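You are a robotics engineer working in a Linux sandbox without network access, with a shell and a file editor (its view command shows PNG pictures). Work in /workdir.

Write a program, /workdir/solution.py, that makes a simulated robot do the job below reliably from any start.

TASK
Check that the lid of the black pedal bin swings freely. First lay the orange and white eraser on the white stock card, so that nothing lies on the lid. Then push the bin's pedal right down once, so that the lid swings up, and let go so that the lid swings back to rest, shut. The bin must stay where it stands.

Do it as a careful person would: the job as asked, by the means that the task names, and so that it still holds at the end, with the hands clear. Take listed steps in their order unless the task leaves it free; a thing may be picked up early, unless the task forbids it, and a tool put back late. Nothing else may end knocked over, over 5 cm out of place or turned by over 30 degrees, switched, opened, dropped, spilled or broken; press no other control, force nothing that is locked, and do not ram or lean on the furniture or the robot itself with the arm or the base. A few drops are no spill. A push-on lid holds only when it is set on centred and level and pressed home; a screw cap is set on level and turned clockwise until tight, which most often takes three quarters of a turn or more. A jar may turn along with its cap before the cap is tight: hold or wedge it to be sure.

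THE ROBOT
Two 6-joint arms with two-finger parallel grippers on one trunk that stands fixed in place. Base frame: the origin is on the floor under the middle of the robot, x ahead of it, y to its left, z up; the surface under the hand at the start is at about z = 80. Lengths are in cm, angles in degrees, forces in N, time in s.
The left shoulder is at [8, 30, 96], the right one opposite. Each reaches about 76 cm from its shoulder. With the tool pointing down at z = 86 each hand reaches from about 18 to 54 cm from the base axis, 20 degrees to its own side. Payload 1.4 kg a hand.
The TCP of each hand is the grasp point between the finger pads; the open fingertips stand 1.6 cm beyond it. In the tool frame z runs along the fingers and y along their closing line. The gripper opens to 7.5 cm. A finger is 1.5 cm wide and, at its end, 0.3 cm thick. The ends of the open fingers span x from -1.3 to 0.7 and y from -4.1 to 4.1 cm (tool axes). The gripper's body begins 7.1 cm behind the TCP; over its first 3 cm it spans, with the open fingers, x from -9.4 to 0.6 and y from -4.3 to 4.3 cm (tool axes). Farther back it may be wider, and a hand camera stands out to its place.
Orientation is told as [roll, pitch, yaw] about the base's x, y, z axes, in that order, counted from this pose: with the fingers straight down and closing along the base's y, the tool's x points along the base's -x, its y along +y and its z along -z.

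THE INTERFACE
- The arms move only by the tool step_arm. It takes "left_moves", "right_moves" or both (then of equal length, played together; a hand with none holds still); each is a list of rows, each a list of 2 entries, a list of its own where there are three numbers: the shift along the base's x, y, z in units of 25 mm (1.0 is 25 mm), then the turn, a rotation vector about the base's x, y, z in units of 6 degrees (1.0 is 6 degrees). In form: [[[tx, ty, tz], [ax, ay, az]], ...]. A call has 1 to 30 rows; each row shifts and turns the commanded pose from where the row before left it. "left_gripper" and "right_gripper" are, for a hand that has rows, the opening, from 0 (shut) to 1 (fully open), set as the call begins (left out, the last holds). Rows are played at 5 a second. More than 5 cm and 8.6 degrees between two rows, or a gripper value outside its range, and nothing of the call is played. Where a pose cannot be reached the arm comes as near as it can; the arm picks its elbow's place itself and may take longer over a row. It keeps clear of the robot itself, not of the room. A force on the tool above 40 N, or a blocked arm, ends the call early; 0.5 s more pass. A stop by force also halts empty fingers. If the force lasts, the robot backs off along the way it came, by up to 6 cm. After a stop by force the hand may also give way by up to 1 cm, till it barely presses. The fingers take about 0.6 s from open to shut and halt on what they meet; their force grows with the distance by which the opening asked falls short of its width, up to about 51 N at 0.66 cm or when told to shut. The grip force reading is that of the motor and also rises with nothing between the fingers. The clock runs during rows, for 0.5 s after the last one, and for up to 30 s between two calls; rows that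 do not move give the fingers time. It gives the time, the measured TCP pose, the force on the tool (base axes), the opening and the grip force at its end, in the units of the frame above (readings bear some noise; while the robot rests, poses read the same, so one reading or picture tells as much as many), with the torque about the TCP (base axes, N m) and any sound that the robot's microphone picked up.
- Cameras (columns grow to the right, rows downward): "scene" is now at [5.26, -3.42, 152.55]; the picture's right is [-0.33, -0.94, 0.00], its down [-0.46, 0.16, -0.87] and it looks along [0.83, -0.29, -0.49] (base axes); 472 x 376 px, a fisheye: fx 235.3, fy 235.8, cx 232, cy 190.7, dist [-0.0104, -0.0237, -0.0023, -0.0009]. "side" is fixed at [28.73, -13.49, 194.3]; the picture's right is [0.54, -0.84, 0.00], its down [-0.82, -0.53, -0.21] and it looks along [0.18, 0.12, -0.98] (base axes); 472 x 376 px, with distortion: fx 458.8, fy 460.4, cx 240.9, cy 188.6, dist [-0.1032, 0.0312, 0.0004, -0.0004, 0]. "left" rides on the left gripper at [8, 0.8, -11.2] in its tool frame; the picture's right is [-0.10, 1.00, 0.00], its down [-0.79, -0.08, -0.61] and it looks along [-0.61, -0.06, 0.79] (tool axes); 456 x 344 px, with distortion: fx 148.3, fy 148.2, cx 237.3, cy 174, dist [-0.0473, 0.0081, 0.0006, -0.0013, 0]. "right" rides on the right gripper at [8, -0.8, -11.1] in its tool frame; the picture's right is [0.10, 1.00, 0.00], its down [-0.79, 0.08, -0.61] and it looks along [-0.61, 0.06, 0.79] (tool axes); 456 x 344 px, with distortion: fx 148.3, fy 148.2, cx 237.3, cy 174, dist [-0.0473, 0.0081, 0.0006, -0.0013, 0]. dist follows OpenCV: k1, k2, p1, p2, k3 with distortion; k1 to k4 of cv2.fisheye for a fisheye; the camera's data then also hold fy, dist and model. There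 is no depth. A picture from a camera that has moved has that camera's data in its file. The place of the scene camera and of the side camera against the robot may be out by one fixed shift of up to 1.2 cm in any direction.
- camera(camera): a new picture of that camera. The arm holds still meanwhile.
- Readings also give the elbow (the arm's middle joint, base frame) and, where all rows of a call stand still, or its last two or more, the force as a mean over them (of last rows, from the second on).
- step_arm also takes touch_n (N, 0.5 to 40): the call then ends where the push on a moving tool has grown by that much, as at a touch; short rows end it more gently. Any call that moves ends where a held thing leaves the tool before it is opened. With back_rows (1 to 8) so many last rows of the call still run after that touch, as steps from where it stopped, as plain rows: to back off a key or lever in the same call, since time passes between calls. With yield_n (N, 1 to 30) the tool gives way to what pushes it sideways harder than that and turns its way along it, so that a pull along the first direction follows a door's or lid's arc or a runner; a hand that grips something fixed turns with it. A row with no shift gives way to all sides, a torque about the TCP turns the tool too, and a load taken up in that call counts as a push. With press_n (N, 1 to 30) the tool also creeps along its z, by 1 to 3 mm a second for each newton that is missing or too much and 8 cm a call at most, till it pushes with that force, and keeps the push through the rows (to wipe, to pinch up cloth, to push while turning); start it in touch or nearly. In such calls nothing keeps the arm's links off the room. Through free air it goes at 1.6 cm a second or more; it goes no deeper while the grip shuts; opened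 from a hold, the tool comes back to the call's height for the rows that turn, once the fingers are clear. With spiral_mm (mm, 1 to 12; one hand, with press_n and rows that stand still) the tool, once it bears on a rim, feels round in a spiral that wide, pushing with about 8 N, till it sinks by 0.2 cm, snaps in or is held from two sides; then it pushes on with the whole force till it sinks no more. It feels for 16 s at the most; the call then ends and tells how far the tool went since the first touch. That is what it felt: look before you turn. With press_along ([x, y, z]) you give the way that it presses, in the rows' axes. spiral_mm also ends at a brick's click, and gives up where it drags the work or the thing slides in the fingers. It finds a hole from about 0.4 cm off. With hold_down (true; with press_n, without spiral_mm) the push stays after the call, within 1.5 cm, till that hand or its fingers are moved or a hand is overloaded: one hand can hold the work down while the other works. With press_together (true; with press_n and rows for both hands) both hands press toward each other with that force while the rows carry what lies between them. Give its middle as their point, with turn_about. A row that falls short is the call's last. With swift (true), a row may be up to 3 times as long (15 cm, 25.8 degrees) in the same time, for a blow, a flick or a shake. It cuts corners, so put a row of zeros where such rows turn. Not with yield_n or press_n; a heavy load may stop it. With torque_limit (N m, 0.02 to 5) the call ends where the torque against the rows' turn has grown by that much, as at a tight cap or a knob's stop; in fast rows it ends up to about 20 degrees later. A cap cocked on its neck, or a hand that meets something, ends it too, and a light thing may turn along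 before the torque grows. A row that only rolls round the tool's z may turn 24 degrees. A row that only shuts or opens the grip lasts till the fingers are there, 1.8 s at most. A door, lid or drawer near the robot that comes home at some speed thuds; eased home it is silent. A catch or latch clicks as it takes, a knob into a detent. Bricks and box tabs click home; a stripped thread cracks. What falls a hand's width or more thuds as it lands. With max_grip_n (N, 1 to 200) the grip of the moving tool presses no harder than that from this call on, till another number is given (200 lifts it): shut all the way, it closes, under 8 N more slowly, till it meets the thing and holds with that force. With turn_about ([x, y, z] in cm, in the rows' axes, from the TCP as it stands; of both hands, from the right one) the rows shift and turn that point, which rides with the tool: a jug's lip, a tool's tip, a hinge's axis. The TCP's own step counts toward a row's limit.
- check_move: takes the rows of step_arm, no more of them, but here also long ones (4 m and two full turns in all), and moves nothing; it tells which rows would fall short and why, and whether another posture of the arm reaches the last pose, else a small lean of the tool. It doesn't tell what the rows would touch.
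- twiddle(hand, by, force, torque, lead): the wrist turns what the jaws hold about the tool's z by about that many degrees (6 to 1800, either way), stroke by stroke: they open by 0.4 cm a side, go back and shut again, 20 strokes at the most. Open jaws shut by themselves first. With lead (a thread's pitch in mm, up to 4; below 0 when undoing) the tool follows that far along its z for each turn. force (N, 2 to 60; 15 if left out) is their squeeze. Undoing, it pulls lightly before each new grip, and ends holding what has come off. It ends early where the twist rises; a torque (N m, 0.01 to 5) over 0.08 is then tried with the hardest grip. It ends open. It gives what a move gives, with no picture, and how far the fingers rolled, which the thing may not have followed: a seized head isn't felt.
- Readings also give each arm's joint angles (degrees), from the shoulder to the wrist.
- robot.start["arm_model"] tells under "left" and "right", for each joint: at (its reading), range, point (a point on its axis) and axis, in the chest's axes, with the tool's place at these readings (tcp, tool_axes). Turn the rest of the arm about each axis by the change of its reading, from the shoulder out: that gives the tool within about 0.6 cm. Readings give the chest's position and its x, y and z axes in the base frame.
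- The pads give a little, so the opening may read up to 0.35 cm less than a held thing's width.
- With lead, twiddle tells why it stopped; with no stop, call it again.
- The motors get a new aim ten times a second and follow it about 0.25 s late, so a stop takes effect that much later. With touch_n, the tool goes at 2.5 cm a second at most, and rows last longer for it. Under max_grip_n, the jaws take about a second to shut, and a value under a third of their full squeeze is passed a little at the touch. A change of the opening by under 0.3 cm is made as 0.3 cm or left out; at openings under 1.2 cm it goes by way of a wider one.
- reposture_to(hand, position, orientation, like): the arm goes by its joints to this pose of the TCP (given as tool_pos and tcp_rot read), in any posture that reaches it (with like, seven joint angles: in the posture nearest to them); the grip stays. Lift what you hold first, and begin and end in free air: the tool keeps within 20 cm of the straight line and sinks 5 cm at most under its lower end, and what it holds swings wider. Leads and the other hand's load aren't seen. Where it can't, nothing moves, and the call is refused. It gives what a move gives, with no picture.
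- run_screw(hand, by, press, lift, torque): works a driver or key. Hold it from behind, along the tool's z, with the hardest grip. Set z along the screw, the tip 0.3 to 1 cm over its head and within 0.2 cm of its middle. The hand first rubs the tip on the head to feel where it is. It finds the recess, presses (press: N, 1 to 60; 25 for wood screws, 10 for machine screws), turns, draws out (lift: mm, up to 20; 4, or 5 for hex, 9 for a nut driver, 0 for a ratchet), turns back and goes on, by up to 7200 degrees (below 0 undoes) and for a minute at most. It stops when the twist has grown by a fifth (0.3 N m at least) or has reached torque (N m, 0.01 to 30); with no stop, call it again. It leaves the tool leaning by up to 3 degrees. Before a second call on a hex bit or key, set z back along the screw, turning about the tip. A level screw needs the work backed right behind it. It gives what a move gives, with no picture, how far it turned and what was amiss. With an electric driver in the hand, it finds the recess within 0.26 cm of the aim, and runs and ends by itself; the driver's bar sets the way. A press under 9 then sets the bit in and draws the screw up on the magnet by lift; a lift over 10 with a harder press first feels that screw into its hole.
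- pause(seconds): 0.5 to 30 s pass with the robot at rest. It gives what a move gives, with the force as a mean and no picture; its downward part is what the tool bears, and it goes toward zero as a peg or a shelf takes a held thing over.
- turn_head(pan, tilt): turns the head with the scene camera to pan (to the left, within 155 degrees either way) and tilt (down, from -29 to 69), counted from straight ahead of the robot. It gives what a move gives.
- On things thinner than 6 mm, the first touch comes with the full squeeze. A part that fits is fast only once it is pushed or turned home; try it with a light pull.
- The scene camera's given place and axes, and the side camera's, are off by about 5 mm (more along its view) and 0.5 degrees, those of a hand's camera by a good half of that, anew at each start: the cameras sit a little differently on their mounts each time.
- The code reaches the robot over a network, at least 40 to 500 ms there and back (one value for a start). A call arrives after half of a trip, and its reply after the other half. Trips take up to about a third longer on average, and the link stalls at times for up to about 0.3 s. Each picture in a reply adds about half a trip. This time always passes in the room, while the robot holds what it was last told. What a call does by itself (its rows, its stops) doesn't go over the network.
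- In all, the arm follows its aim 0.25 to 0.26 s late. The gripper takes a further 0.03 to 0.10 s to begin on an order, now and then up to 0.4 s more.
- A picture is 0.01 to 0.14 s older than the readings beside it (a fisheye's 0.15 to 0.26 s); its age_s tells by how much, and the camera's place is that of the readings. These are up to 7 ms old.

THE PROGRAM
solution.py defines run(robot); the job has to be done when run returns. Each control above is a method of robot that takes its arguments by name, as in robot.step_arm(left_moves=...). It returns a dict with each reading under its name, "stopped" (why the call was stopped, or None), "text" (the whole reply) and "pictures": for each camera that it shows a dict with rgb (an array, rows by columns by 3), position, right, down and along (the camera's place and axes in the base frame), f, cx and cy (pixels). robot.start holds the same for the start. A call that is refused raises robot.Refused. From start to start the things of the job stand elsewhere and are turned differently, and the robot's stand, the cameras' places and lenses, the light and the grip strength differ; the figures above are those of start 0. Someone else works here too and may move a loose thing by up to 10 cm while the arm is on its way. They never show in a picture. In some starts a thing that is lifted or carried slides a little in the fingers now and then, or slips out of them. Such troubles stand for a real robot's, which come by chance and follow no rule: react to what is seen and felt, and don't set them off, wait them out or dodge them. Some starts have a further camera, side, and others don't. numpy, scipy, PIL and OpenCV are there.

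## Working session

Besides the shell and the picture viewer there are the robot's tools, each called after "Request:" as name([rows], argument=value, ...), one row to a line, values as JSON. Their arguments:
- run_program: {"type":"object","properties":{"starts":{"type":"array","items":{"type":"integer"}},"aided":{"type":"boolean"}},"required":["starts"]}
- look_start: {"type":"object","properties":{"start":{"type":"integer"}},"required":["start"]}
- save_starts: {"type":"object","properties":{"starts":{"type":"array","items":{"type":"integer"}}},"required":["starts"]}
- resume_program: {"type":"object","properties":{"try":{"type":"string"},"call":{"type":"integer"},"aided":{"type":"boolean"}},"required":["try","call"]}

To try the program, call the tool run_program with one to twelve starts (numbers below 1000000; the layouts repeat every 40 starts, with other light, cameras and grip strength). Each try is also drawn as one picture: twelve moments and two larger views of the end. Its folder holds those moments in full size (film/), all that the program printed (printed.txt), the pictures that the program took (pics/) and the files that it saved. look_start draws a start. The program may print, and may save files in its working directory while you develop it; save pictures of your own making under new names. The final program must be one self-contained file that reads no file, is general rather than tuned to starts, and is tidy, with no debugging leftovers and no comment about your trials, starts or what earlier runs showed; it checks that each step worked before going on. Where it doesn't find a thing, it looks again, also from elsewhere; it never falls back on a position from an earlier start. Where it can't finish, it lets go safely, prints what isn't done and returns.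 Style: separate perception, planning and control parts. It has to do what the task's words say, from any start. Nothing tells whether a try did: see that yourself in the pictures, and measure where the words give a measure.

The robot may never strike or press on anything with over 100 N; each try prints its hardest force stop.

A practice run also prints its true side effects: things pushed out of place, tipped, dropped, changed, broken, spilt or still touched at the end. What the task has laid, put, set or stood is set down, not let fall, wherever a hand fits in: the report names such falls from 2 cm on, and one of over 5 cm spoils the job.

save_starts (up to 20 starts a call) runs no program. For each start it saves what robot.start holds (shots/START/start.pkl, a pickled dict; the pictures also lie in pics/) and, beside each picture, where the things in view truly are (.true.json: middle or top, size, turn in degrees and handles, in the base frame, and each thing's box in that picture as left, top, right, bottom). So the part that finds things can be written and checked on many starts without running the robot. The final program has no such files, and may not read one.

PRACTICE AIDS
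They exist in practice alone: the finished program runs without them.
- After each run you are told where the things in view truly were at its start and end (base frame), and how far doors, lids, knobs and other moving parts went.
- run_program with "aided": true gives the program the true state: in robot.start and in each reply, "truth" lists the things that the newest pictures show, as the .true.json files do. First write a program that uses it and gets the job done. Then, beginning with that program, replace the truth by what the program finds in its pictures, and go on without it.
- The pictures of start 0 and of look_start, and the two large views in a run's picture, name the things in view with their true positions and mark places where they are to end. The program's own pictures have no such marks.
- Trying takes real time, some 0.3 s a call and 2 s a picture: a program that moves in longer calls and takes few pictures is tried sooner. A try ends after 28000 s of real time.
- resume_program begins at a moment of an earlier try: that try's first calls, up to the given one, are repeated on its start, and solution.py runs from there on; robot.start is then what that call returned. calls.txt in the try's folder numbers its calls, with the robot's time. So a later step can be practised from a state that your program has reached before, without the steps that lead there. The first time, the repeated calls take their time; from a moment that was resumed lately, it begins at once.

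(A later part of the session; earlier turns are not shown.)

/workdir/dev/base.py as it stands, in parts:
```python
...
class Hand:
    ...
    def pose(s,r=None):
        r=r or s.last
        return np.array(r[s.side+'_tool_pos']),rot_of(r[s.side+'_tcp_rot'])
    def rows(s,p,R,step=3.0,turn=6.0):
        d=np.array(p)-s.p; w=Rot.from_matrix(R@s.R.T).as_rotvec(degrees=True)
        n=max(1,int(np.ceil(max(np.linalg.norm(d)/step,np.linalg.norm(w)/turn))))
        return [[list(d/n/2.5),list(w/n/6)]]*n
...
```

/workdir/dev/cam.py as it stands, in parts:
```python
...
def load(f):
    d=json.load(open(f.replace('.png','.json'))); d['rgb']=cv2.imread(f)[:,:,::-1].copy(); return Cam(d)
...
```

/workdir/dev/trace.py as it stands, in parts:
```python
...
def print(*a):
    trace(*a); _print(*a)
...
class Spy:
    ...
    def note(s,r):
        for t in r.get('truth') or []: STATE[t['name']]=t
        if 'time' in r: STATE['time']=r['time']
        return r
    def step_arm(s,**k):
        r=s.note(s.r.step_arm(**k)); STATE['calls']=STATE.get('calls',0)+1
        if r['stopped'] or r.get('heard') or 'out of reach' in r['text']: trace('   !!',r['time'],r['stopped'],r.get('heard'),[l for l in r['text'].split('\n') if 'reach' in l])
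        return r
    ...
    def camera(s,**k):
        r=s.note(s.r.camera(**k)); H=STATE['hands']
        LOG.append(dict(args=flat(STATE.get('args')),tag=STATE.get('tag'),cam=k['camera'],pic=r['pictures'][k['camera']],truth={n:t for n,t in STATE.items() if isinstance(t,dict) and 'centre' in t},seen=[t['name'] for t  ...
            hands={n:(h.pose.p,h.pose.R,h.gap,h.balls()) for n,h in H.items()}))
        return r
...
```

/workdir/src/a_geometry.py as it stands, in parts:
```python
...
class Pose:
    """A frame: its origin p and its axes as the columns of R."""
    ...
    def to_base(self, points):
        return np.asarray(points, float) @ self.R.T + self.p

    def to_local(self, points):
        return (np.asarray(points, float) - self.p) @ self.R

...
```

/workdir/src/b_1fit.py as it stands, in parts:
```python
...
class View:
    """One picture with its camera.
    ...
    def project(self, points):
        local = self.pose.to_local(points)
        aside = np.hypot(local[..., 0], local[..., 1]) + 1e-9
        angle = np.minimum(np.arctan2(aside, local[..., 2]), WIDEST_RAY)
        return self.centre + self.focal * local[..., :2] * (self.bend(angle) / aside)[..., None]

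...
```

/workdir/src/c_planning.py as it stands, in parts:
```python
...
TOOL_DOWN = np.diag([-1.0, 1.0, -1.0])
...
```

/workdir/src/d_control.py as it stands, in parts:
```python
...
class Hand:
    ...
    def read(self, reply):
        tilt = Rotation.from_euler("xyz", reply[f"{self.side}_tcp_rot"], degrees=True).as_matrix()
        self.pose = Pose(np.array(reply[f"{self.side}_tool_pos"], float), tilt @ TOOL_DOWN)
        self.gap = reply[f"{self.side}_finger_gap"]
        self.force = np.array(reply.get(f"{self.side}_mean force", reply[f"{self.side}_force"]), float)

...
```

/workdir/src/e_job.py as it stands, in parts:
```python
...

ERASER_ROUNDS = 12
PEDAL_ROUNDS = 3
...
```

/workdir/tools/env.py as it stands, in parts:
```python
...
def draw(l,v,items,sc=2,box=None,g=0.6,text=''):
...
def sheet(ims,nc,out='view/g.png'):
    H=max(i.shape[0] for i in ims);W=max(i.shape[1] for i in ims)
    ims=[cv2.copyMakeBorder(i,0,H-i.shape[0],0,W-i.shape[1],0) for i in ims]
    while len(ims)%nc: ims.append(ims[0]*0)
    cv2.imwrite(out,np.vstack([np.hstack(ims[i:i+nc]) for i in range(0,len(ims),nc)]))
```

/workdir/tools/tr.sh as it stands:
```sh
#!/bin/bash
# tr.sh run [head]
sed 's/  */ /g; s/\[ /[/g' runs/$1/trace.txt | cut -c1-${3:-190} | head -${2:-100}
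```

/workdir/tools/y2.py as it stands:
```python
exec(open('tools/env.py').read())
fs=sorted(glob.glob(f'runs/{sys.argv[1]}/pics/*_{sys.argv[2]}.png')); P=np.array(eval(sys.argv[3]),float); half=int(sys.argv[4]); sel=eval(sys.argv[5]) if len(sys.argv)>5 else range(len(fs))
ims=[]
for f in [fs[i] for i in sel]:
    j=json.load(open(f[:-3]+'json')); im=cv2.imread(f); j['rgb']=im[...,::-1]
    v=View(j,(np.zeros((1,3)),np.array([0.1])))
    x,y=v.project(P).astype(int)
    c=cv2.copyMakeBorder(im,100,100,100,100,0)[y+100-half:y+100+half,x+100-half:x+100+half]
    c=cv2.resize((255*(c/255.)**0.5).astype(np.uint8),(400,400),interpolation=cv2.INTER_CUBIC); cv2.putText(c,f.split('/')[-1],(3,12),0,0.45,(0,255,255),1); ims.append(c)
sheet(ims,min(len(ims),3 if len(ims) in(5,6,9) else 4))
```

View /workdir/view/g.png

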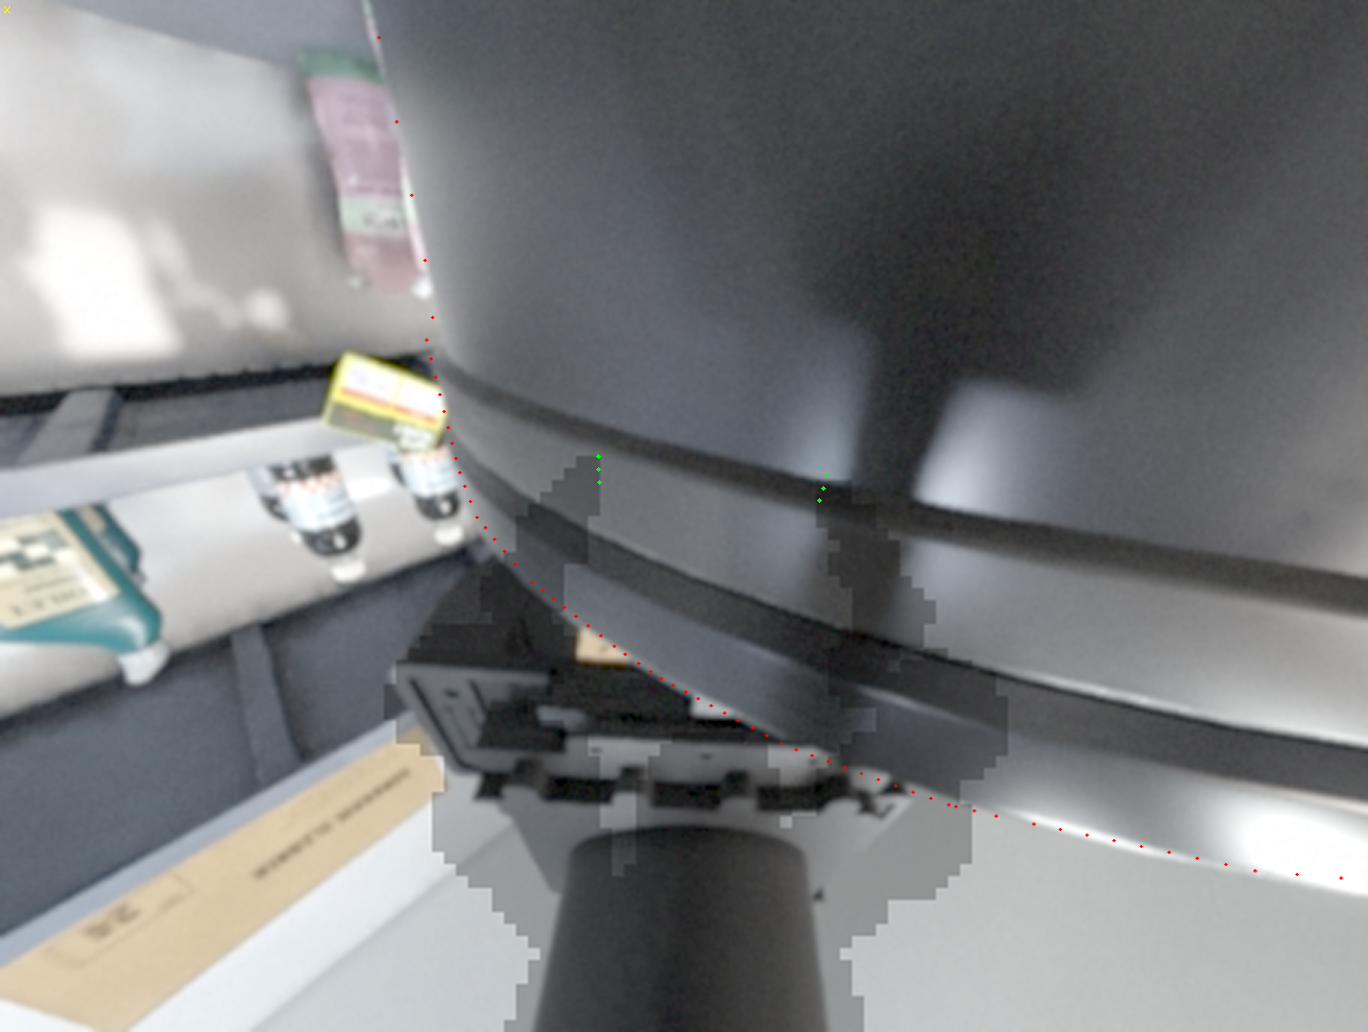

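```bash
cd /workdir && cat > tools/y5.py <<'EOF'
exec(open('tools/env.py').read())
ims=[]
for n in list(range(0,14)):
    s=pickle.load(open(f'shots/{n}/start.pkl','rb'))
    for side in('right',):
        R=Rotation.from_euler('xyz',s[side+'_tcp_rot'],degrees=True).as_matrix()@TOOL_DOWN; P=Pose(np.array(s[side+'_tool_pos']),R)
        pic=s['pictures'][side]; v=View(pic,(np.zeros((1,3)),np.array([0.1])))
        print(n,side,P.to_local(v.pose.p),(R.T@v.pose.R[:,2]).round(3),v.focal,v.centre,s[side+'_finger_gap'])
        c=v.project(P.to_base([0,0,1.6])).astype(int); box=(c[0]-70,c[1]-20,c[0]+70,c[1]+30)
        im=draw(dict(pic=pic,id=str(n)),v,[],sc=5,g=0.5,box=box)
        for sg in(-1,1):
          for xx in(-1.3,0,0.7):
            u=(v.project(P.to_base([xx,sg*3.75,1.6]))-box[:2]+0.5)*5-0.5; cv2.circle(im,tuple(u.astype(int).tolist()),2,(0,255,0),-1)
        ims.append(im)
sheet(ims[:12],2)
EOF
python3 tools/y5.py
```

```text
0 right [  8.07  -0.62 -11.21] [-0.61  0.06  0.79] [148.3 148.2] [237.3 174. ] 7.5
1 right [  8.12  -0.82 -11.21] [-0.61  0.06  0.79] [148.3 148.2] [237.3 174. ] 7.51
2 right [  7.86  -0.82 -11.22] [-0.61  0.06  0.79] [148.3 148.2] [237.3 174. ] 7.5
3 right [  7.93  -0.7  -11.18] [-0.61  0.06  0.79] [148.3 148.2] [237.3 174. ] 7.5
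4 right [  7.93  -0.75 -11.21] [-0.61  0.06  0.79] [148.3 148.2] [237.3 174. ] 7.5
5 right [  8.17  -0.87 -11.21] [-0.61  0.06  0.79] [148.3 148.2] [237.3 174. ] 7.5
6 right [  8.15  -0.83 -11.21] [-0.61  0.06  0.79] [148.3 148.2] [237.3 174. ] 7.5
7 right [  8.14  -0.82 -11.21] [-0.61  0.06  0.79] [148.3 148.2] [237.3 174. ] 7.5
8 right [  7.91  -0.73 -11.22] [-0.61  0.06  0.79] [148.3 148.2] [237.3 174. ] 7.5
9 right [  8.12  -0.71 -11.23] [-0.61  0.06  0.79] [148.3 148.2] [237.3 174. ] 7.5
10 right [  7.93  -0.87 -11.24] [-0.61  0.06  0.79] [148.3 148.2] [237.3 174. ] 7.5
11 right [  8.07  -0.92 -11.23] [-0.61  0.06  0.79] [148.3 148.2] [237.3 174. ] 7.5
12 right [  7.97  -0.66 -11.23] [-0.61  0.06  0.79] [148.3 148.2] [237.3 174. ] 7.49
13 right [  7.86  -0.64 -11.15] [-0.61  0.06  0.79] [148.3 148.2] [237.3 174. ] 7.51
```

View /workdir/view/g.png

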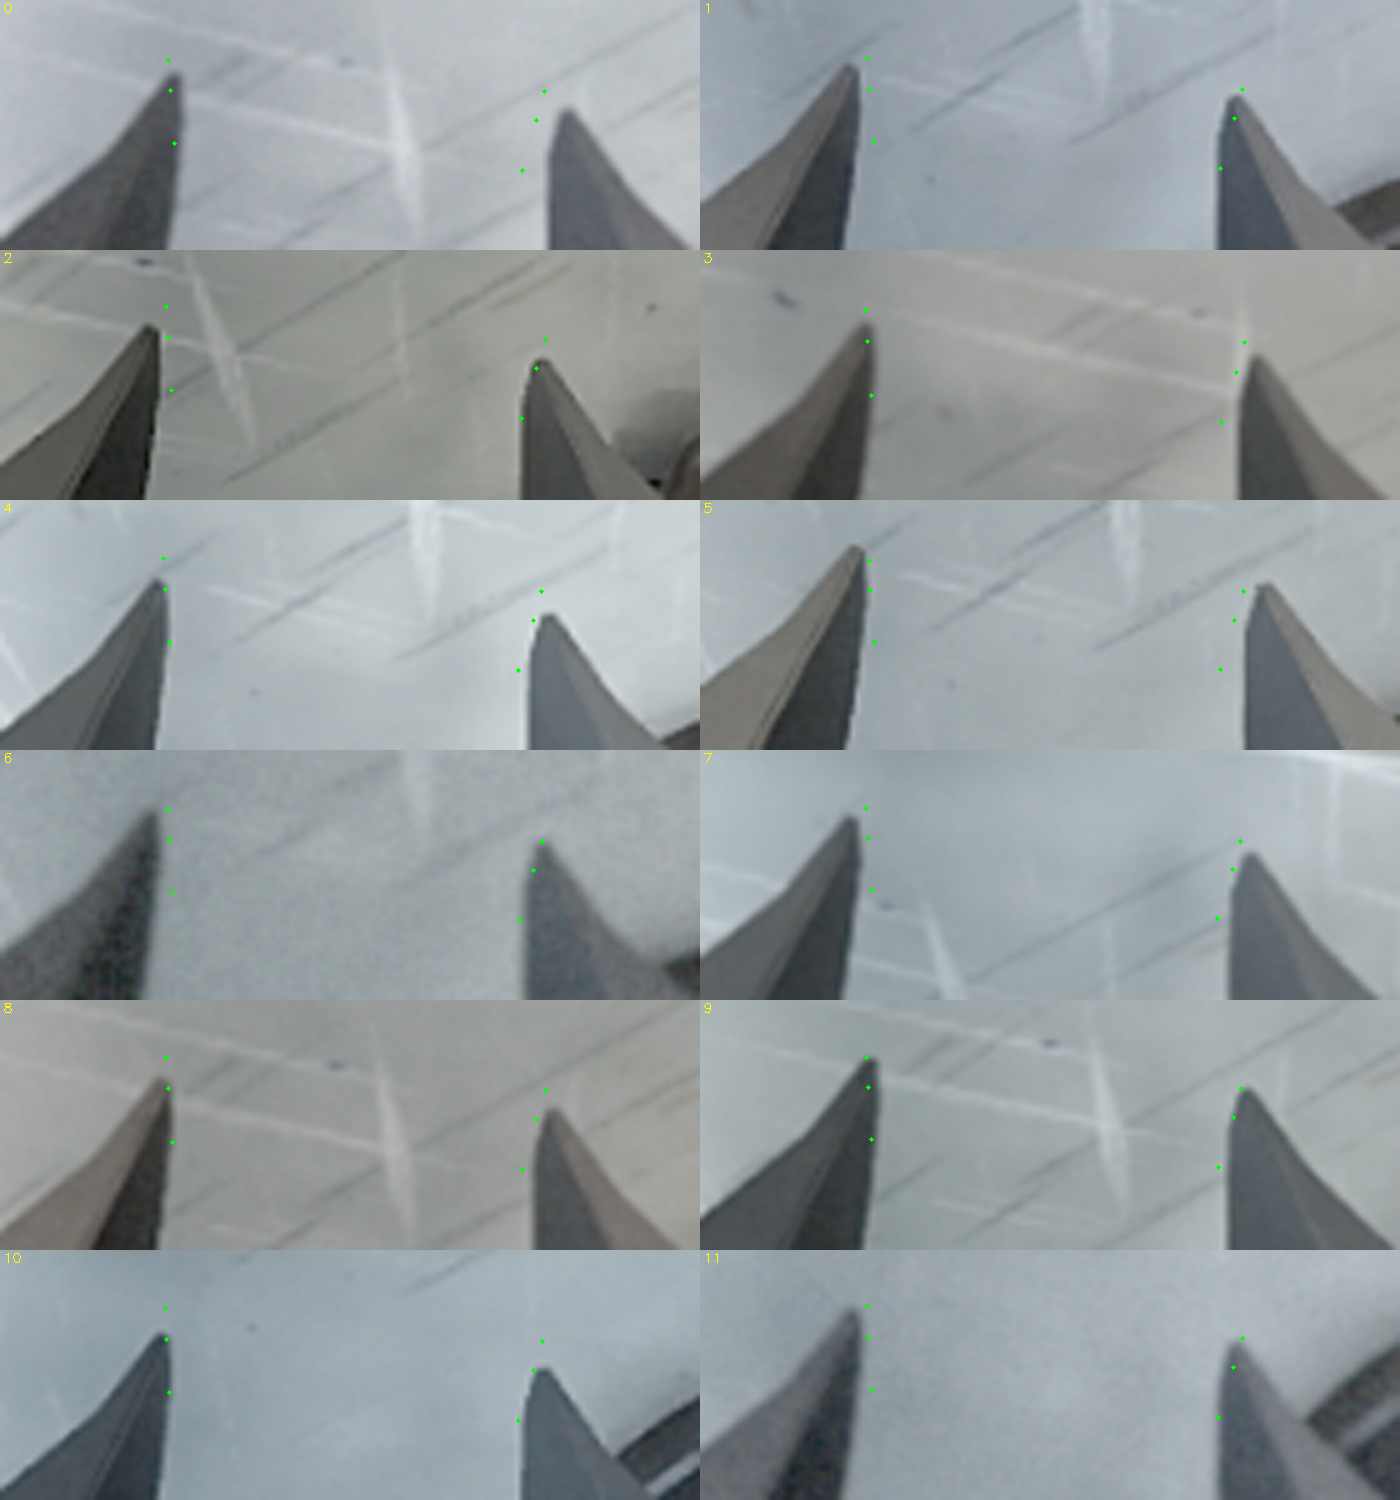

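```bash
cd /workdir && ls runs/011_start7/pics | grep -c side; grep -n "" runs/011_start7/calls.txt | sed -n 36,56p | tr '\n' ';'; cat > solution.py <<'EOF'
import numpy as np, pickle
def run(robot):
    def show(r,tag):
        t={x['name']:x for x in r.get('truth') or []}
        e=t.get('eraser')
        print(tag,r.get('time'),r.get('right_tool_pos'),r.get('right_tcp_rot'),r.get('right_finger_gap'),r.get('right_force'),e and (e['centre'],e['yaw'],e['tilt']),r.get('heard'))
    Z=[0,0,0]
    show(robot.start,'s')
    def pics():
        for c in ('side','scene'):
            try: robot.camera(camera=c)
            except robot.Refused: pass
    pics()
    for g in (5,4,3.3,2.8,2.4,2.0,1.5):
        r=robot.step_arm(right_moves=[[Z,Z]]*3,right_gripper=g/7.5,max_grip_n=5); show(r,g); pics()
EOF
```

```text
20
36:36 63.4 s camera;37:37 65.2 s step_arm;38:38 66.9 s step_arm;39:39 67.9 s step_arm;40:40 68.8 s step_arm;41:41 69.8 s step_arm;42:42 70.8 s step_arm;43:43 71.7 s step_arm;44:44 72.7 s step_arm;45:45 73.6 s step_arm;46:46 80.0 s step_arm;47:47 82.3 s step_arm;48:48 85.3 s step_arm;49:49 90.5 s step_arm;50:50 90.5 s camera;51:51 92.4 s camera;52:52 95.4 s turn_head;53:53 96.4 s pause;54:54 96.5 s camera;55:55 99.8 s turn_head;56:56 100.9 s pause;
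```

Request:
resume_program(try="011_start7", call=45, aided=true)

```text
start 7: the program ran to its end; ended at 86 s after 23 calls; force stops 0; side effects: bin lid is still touched; picture: runs/015_start7/film.png
truly, at the start (base frame, cm): eraser middle [57.8, -13.4, 119.4], turned 99.0 degrees; stock card middle [44.4, 4.0, 80.0], turned -26.0 degrees; pedal middle [41.5, -15.0, 83.9], turned to -0.0 degrees (shut 0.0, open 6.0); sponge middle [63.0, 28.0, 81.6]; spray bottle middle [62.5, 43.0, 93.5], turned -70.0 degrees; pedal bin middle [55.0, -15.0, 97.2], turned -90.0 degrees; spray bottle trigger middle [61.2, 46.4, 102.5], turned to -0.0 degrees (shut 0.0, open 20.0); rubber stamp middle [63.0, -43.0, 83.9], turned -90.0 degrees; pedal bin lid middle [54.9, -15.0, 116.3], turned to -0.0 degrees (shut 0.0, open 94.0); ink pad middle [72.0, -34.0, 80.8], turned -90.0 degrees; microfibre cloth middle [81.2, 32.7, 81.9], its own corners [[85.3, 43.1, 80.3], [90.8, 30.3, 80.3], [73.9, 25.5, 80.3], [81.5, 38.3, 84.5]], 32% lying open
truly, at the end (base frame, cm): eraser middle [57.1, 12.4, 80.6], turned 82.0 degrees; stock card middle [44.4, 4.0, 80.0], turned -26.0 degrees; pedal middle [41.5, -15.0, 83.9], turned to -0.0 degrees (shut 0.0, open 6.0); pedal bin lid middle [54.9, -15.0, 116.3], turned to -0.0 degrees (shut 0.0, open 94.0); spray bottle trigger middle [61.2, 46.4, 102.5], turned to -0.0 degrees (shut 0.0, open 20.0); pedal bin middle [55.0, -15.0, 97.2], turned -90.0 degrees; spray bottle middle [62.5, 43.0, 93.5], turned -70.0 degrees; sponge middle [63.0, 28.0, 81.6]
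truly, parts that move: pedal turns from 0 (shut) to 6 (open) degrees: -0 at the start, -0 to -0 on the way, -0 at the end; spray bottle trigger turns from 0 (shut) to 20 (open) degrees: -0 at the start, -0 to -0 on the way, -0 at the end; pedal bin lid turns from 0 (shut) to 94 (open) degrees: -0 at the start, -0 to -0 on the way, -0 at the end
s 73.6 [56.7, -15.08, 121.21] [-17.7, -79.2, 79.9] 7.5 [-4.2, 0.3, -3.5] ([57.4, -12.3, 119.3], 81.0, 4) None
5 76.3 [56.86, -14.98, 121.28] [-18.8, -79.5, 80.9] 5.1 [5.3, -0.3, 5.3] ([57.7, -12.3, 119.3], 81.0, 4) None
4 78.2 [56.85, -14.99, 121.26] [-18.7, -79.5, 80.8] 3.89 [-0.7, -0.6, -0.2] ([58.2, -12.3, 119.3], 84.0, 4) None
3.3 79.7 [56.85, -15.01, 121.26] [-18.6, -79.5, 80.8] 3.3 [-0.6, 0.0, 0.0] ([58.5, -12.3, 119.3], 87.0, 4) None
2.8 81.2 [56.85, -15.01, 121.26] [-18.5, -79.5, 80.7] 2.69 [-0.5, 0.1, -0.2] ([63.7, 5.2, 84.4], -84.0, 48) thud
2.4 82.5 [56.84, -14.98, 121.26] [-18.5, -79.5, 80.7] 2.41 [-0.5, -0.6, -0.8] ([57.1, 12.4, 80.6], 82.0, 0) None
2.0 84.0 [56.84, -14.98, 121.26] [-18.5, -79.5, 80.6] 2.1 [-1.2, 0.2, -0.4] ([57.1, 12.4, 80.6], 82.0, 0) None
1.5 85.5 [56.73, -15.03, 121.23] [-16.5, -79.4, 78.7] 1.51 [-5.7, 0.7, -3.3] ([57.1, 12.4, 80.6], 82.0, 0) None
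```

```bash
cd /workdir && python3 tools/y2.py 015_start7 side "[57,-13,119]" 50
```

```text
(no output)
```

View /workdir/view/g.png

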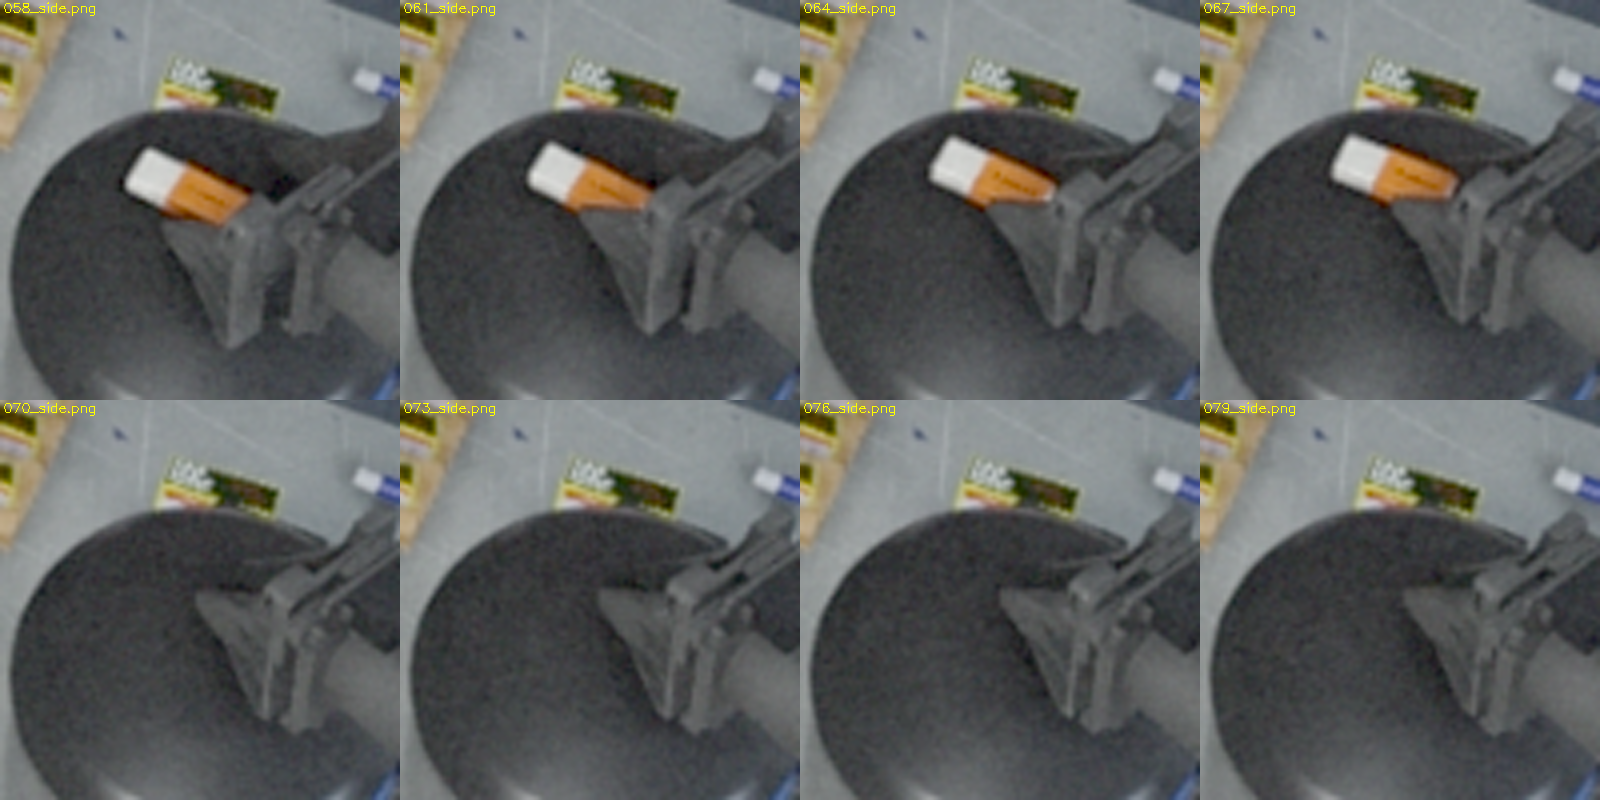

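```bash
cd /workdir && python3 - <<'EOF'
s=open('runs/011_start13/solution.py').read()
s=s.replace("        r=s.note(s.r.step_arm(**k)); STATE['calls']","        STATE.setdefault('rows',[]).append(k); pickle.dump(STATE['rows'],open('rows.pkl','wb'))\n        r=s.note(s.r.step_arm(**k)); STATE['calls']")
s=s.replace("ERASER_ROUNDS = 12","ERASER_ROUNDS = 1")
open('solution.py','w').write(s)
EOF
grep -c rows.pkl solution.py
```

```text
1
```

Request:
run_program(starts=[13], aided=true)

```text
start 13: the program ran to its end; ended at 50 s after 28 calls; force stops 0; side effects: none; picture: runs/016_start13/film.png
truly, at the start (base frame, cm): eraser middle [63.9, -16.2, 119.3], turned 89.0 degrees; stock card middle [52.3, 9.7, 80.0], turned -130.0 degrees; pedal middle [46.5, -15.0, 83.9], turned to -0.0 degrees (shut 0.0, open 6.0); pedal bin middle [60.0, -15.0, 97.2], turned -90.0 degrees; sponge middle [68.0, 28.0, 81.6]; spray bottle middle [67.5, 43.0, 93.5], turned -70.0 degrees; rubber stamp middle [68.0, -43.0, 83.9], turned -90.0 degrees; spray bottle trigger middle [66.2, 46.4, 102.5], turned to -0.0 degrees (shut 0.0, open 20.0); ink pad middle [77.0, -34.0, 80.8], turned -90.0 degrees; pedal bin lid middle [59.9, -15.0, 116.3], turned to -0.0 degrees (shut 0.0, open 94.0)
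truly, at the end (base frame, cm): eraser middle [64.0, -16.1, 119.3], turned 85.0 degrees; stock card middle [52.3, 9.7, 80.0], turned -130.0 degrees; pedal middle [46.5, -15.0, 83.9], turned to -0.0 degrees (shut 0.0, open 6.0); spray bottle trigger middle [66.2, 46.4, 102.5], turned to -0.0 degrees (shut 0.0, open 20.0); spray bottle middle [67.5, 43.0, 93.5], turned -70.0 degrees; pedal bin middle [60.0, -15.0, 97.2], turned -90.0 degrees; pedal bin lid middle [59.9, -15.0, 116.3], turned to -0.0 degrees (shut 0.0, open 94.0); rubber stamp middle [68.0, -43.0, 83.9], turned -90.0 degrees; sponge middle [68.0, 28.0, 81.6]
truly, parts that move: pedal turns from 0 (shut) to 6 (open) degrees: -0 at the start, -0 to -0 on the way, -0 at the end; spray bottle trigger turns from 0 (shut) to 20 (open) degrees: -0 at the start, -0 to -0 on the way, -0 at the end; pedal bin lid turns from 0 (shut) to 94 (open) degrees: -0 at the start, -0 to -0 on the way, -0 at the end
Not done: lay the eraser on the card; push the pedal right down and let go; see the lid shut and the eraser in place (the eraser isn't seen on the card).
```

```bash
cd /workdir && tools/tr.sh 016_start13 40 220; python3 - <<'EOF'
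import pickle,numpy as np
np.set_printoptions(precision=2,suppress=True,linewidth=170)
R=pickle.load(open('runs/016_start13/rows.pkl','rb'))
for i,k in enumerate(R[-16:]):
    m=np.array(k.get('right_moves') or k.get('left_moves')); print(i,len(m),(m[:,0].sum(0)*2.5),m[:,1].sum(0)*6,{a:b for a,b in k.items() if 'moves' not in a})
    if len(m)>20 and 'right_gripper' not in k: print(np.cumsum(m[:,0],0)[::2]*2.5)
EOF
```

```text
 7.9 survey bin [59.9 -15. 80. ] y-179 card [51.5 9.9 80. ] y50 er [64. -16.4 119.2] y-97 E[63.9, -16.2, 119.3] y89.0 t4
 7.9 choose_grasp right c4.2 h56 l86 a0.8 W [63.6 -17.7 119.3] skew -27
 14.0 look_at_lid bin turn [-3. -2.9 0.4] er [65.2 -15.4 121.9] y-97 E[63.9, -16.2, 119.3] y89.0 t4
 17.3 look_at_eraser bin turn [-2.6 -2.6 0.3] er [65.2 -15.4 122.1] y-97 E[63.9, -16.2, 119.3] y89.0 t4
 19.9 look_at_eraser bin turn [-1.6 -3.2 0.2] er [65.1 -15.3 121.4] y-97 E[63.9, -16.2, 119.3] y89.0 t4
 36.5 land -0.64 free 0.4 [64.05 -18.3 120.78] lag[-0.1 -0.1 0.9] F[-7. -0. -4.] gap 7.51 E[64.1, -16.2, 119.3] y87.0 t4
 36.5 straddle_eraser right c5.2 h56 l89 a2.1 W SWEEP [64.2 -18. 121.4]
 42.3 sweep [62.46 -16.79 121.37] lag[-0.2 0.4 0.5] F[-7. 1. -4.] gap 7.51 E[64.0, -16.1, 119.3] y85.0 t4
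 45.0 rise gap 7.51 E[64.0, -16.1, 119.3] y85.0 t4
Not done: lay the eraser on the card; push the pedal right down and let go; see the lid shut and the eraser in place (the eraser isn't seen on the card).
time 50.4 calls 21
0 6 [-0.85 -2.44 -1.15] [1.72 0.23 9.01] {}
1 2 [ 0.15 -0.28 -0.22] [-0.06  0.02  0.26] {}
2 2 [-0.23  0.07  0.36] [-0.17 -0.32 -0.13] {}
3 7 [ 2.09  3.3  -0.94] [-0.17 -0.42 -0.13] {}
4 2 [ 0.   0.  -0.4] [0. 0. 0.] {}
5 2 [ 0.   0.  -0.4] [0. 0. 0.] {}
6 2 [ 0.   0.  -0.4] [0. 0. 0.] {}
7 2 [ 0.   0.  -0.4] [0. 0. 0.] {}
8 2 [ 0.   0.  -0.4] [0. 0. 0.] {}
9 2 [ 0.   0.  -0.4] [0. 0. 0.] {}
10 2 [ 0.   0.  -0.4] [0. 0. 0.] {}
11 2 [ 0.   0.  -0.4] [0. 0. 0.] {}
12 2 [0.  0.  0.7] [0. 0. 0.] {}
13 26 [-1.54  1.03  0.97] [0. 0. 0.] {}
[[ 0.    0.    0.3 ]
 [ 0.    0.    0.9 ]
 [ 0.    0.    0.9 ]
 [-0.64  0.43  0.93]
 [-1.28  0.86  0.96]
 [-1.92  1.29  0.98]
 [-2.57  1.72  1.01]
 [-3.21  2.15  1.04]
 [-3.53  2.37  1.05]
 [-3.2   2.15  1.04]
 [-2.53  1.7   1.01]
 [-1.87  1.26  0.98]
 [-1.54  1.03  0.97]]
14 10 [-7.   -1.23  7.48] [-0.04 -0.67 -0.25] {}
15 23 [-23.96 -19.97 -28.37] [-13.42  63.53 -71.4 ] {}
[[ -1.37  -0.16  -0.05]
 [ -4.12  -0.48  -0.14]
 [ -6.87  -0.79  -0.23]
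 [ -9.62  -1.11  -0.32]
 [-11.    -1.27  -0.37]
 [-12.99  -4.15  -4.68]
 [-14.98  -7.02  -8.99]
 [-16.98  -9.9  -13.29]
 [-18.97 -12.78 -17.6 ]
 [-20.97 -15.65 -21.91]
 [-22.96 -18.53 -26.22]
 [-23.96 -19.97 -28.37]]
```

```bash
cd /workdir && cat > solution.py <<'EOF'
import numpy as np, pickle
def run(robot):
    def show(r,tag):
        t={x['name']:x for x in r.get('truth') or []}
        e=t.get('eraser')
        print(tag,r.get('time'),r.get('right_tool_pos'),r.get('right_finger_gap'),r.get('right_finger_force'),e and (e['centre'],e['yaw'],e['tilt']),r.get('heard'))
    Z=[0,0,0]
    r=robot.step_arm(right_moves=[[Z,Z]]*3,right_gripper=3.6/7.5,max_grip_n=10); show(r,'pre')
    for f in (1,1,2,3,5,10,25):
        r=robot.step_arm(right_moves=[[Z,Z]]*3,right_gripper=1.9/7.5,max_grip_n=f); show(r,f); robot.camera(camera='side')
EOF
```

```text
(no output)
```

Request:
resume_program(try="011_start7", call=45, aided=true)

```text
start 7: the program ran to its end; ended at 87 s after 15 calls; force stops 0; side effects: eraser tipped; bin lid is still touched; picture: runs/017_start7/film.png
truly, at the start (base frame, cm): eraser middle [57.8, -13.4, 119.4], turned 99.0 degrees; stock card middle [44.4, 4.0, 80.0], turned -26.0 degrees; pedal middle [41.5, -15.0, 83.9], turned to -0.0 degrees (shut 0.0, open 6.0); sponge middle [63.0, 28.0, 81.6]; spray bottle middle [62.5, 43.0, 93.5], turned -70.0 degrees; pedal bin middle [55.0, -15.0, 97.2], turned -90.0 degrees; spray bottle trigger middle [61.2, 46.4, 102.5], turned to -0.0 degrees (shut 0.0, open 20.0); rubber stamp middle [63.0, -43.0, 83.9], turned -90.0 degrees; pedal bin lid middle [54.9, -15.0, 116.3], turned to -0.0 degrees (shut 0.0, open 94.0); ink pad middle [72.0, -34.0, 80.8], turned -90.0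 degrees; microfibre cloth middle [81.2, 32.7, 81.9], its own corners [[85.3, 43.1, 80.3], [90.8, 30.3, 80.3], [73.9, 25.5, 80.3], [81.5, 38.3, 84.5]], 32% lying open
truly, at the end (base frame, cm): stock card middle [44.4, 4.0, 80.0], turned -26.0 degrees; pedal middle [41.5, -15.0, 83.9], turned to -0.0 degrees (shut 0.0, open 6.0); pedal bin lid middle [54.9, -15.0, 116.3], turned to -0.0 degrees (shut 0.0, open 94.0); spray bottle trigger middle [61.2, 46.4, 102.5], turned to -0.0 degrees (shut 0.0, open 20.0); pedal bin middle [55.0, -15.0, 97.2], turned -90.0 degrees; spray bottle middle [62.5, 43.0, 93.5], turned -70.0 degrees; sponge middle [63.0, 28.0, 81.6]
truly, parts that move: pedal turns from 0 (shut) to 6 (open) degrees: -0 at the start, -0 to -0 on the way, -0 at the end; spray bottle trigger turns from 0 (shut) to 20 (open) degrees: -0 at the start, -0 to -0 on the way, -0 at the end; pedal bin lid turns from 0 (shut) to 94 (open) degrees: -0 at the start, -0 to -0 on the way, -0 at the end
pre 77.0 [56.86, -14.99, 121.28] 3.61 0.0 ([58.3, -12.3, 119.3], 84.0, 4) None
1 79.1 [56.85, -15.01, 121.26] 1.79 0.0 ([86.2, -26.7, 81.1], -153.0, 90) thud
1 80.4 [56.85, -15.01, 121.26] 1.79 0.0 ([86.2, -26.7, 81.1], -153.0, 90) None
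2 81.6 [56.85, -15.01, 121.26] 1.79 0.1 ([86.2, -26.7, 81.1], -153.0, 90) None
3 82.8 [56.85, -15.01, 121.26] 1.79 0.0 ([86.2, -26.7, 81.1], -153.0, 90) None
5 84.0 [56.85, -15.0, 121.26] 1.79 0.0 ([86.2, -26.7, 81.1], -153.0, 90) None
10 85.3 [56.85, -15.0, 121.26] 1.79 0.1 ([86.2, -26.7, 81.1], -153.0, 90) None
25 86.5 [56.85, -15.0, 121.26] 1.79 0.0 ([86.2, -26.7, 81.1], -153.0, 90) None
```

```bash
cd /workdir && cat > solution.py <<'EOF'
import numpy as np, pickle
def run(robot):
    def show(r,tag):
        t={x['name']:x for x in r.get('truth') or []}
        e=t.get('eraser')
        print(tag,r.get('time'),r.get('right_tool_pos'),e and (e['centre'],round(np.hypot(e['centre'][0]-55,e['centre'][1]+15),2),e['yaw'],e['tilt']),r.get('heard'))
        return e and e['centre'][2]>100
    Z=[0,0,0]
    w=np.array([np.cos(np.radians(-28)),np.sin(np.radians(-28)),0])
    r=robot.step_arm(right_moves=[[(w*0.4/2.5).tolist(),Z]]*4+[[Z,Z]]); show(r,'pre')
    for i in range(22):
        r=robot.step_arm(right_moves=[[(w*0.15/2.5).tolist(),Z]])
        if not show(r,i): break
EOF
```

```text
(no output)
```

Request:
resume_program(try="011_start7", call=45, aided=true)

```text
start 7: the program ran to its end; ended at 84 s after 13 calls; force stops 0; side effects: bin lid is still touched; picture: runs/018_start7/film.png
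truly, at the start (base frame, cm): eraser middle [57.8, -13.4, 119.4], turned 99.0 degrees; stock card middle [44.4, 4.0, 80.0], turned -26.0 degrees; pedal middle [41.5, -15.0, 83.9], turned to -0.0 degrees (shut 0.0, open 6.0); sponge middle [63.0, 28.0, 81.6]; spray bottle middle [62.5, 43.0, 93.5], turned -70.0 degrees; pedal bin middle [55.0, -15.0, 97.2], turned -90.0 degrees; spray bottle trigger middle [61.2, 46.4, 102.5], turned to -0.0 degrees (shut 0.0, open 20.0); rubber stamp middle [63.0, -43.0, 83.9], turned -90.0 degrees; pedal bin lid middle [54.9, -15.0, 116.3], turned to -0.0 degrees (shut 0.0, open 94.0); ink pad middle [72.0, -34.0, 80.8], turned -90.0 degrees; microfibre cloth middle [81.2, 32.7, 81.9], its own corners [[85.3, 43.1, 80.3], [90.8, 30.3, 80.3], [73.9, 25.5, 80.3], [81.5, 38.3, 84.5]], 32% lying open
truly, at the end (base frame, cm): eraser middle [88.3, -12.5, 83.5], turned -27.0 degrees; stock card middle [44.4, 4.0, 80.0], turned -26.0 degrees; pedal middle [41.5, -15.0, 83.9], turned to -0.0 degrees (shut 0.0, open 6.0); pedal bin lid middle [54.9, -15.0, 116.3], turned to -0.0 degrees (shut 0.0, open 94.0); spray bottle trigger middle [61.2, 46.4, 102.5], turned to -0.0 degrees (shut 0.0, open 20.0); pedal bin middle [55.0, -15.0, 97.2], turned -90.0 degrees; spray bottle middle [62.5, 43.0, 93.5], turned -70.0 degrees; sponge middle [63.0, 28.0, 81.6]; ink pad middle [72.0, -34.0, 80.8], turned -90.0 degrees
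truly, parts that move: pedal turns from 0 (shut) to 6 (open) degrees: -0 at the start, -0 to -0 on the way, -0 at the end; spray bottle trigger turns from 0 (shut) to 20 (open) degrees: -0 at the start, -0 to -0 on the way, -0 at the end; pedal bin lid turns from 0 (shut) to 94 (open) degrees: -0 at the start, -0 to -0 on the way, -0 at the end
pre 75.2 [58.03, -15.66, 121.26] ([57.5, -12.3, 119.3], np.float64(3.68), 81.0, 4) None
0 75.9 [58.16, -15.71, 121.23] ([57.6, -12.3, 119.3], np.float64(3.75), 81.0, 4) None
1 76.7 [58.17, -15.73, 121.23] ([57.7, -12.3, 119.3], np.float64(3.82), 81.0, 4) None
2 77.4 [58.35, -15.92, 121.24] ([57.9, -12.3, 119.3], np.float64(3.96), 81.0, 4) None
3 78.2 [58.48, -15.96, 121.26] ([58.0, -12.3, 119.3], np.float64(4.04), 82.0, 4) None
4 78.9 [58.63, -16.03, 121.24] ([58.1, -12.2, 119.3], np.float64(4.18), 83.0, 4) None
5 79.7 [58.76, -16.05, 121.27] ([58.3, -12.2, 119.3], np.float64(4.33), 84.0, 4) None
6 80.5 [58.9, -16.14, 121.28] ([58.4, -12.2, 119.3], np.float64(4.4), 84.0, 4) None
7 81.2 [58.93, -16.22, 121.27] ([58.4, -12.2, 119.3], np.float64(4.4), 84.0, 4) None
8 82.0 [59.1, -16.28, 121.28] ([58.5, -12.2, 119.3], np.float64(4.48), 87.0, 4) None
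9 82.7 [59.23, -16.28, 121.28] ([58.6, -12.2, 119.3], np.float64(4.56), 90.0, 9) None
10 83.5 [59.44, -16.43, 121.37] ([60.8, -10.0, 118.4], np.float64(7.66), 99.0, 16) None
11 84.2 [59.57, -16.46, 121.44] ([86.1, -11.2, 82.9], np.float64(31.33), -14.0, 140) thud
```

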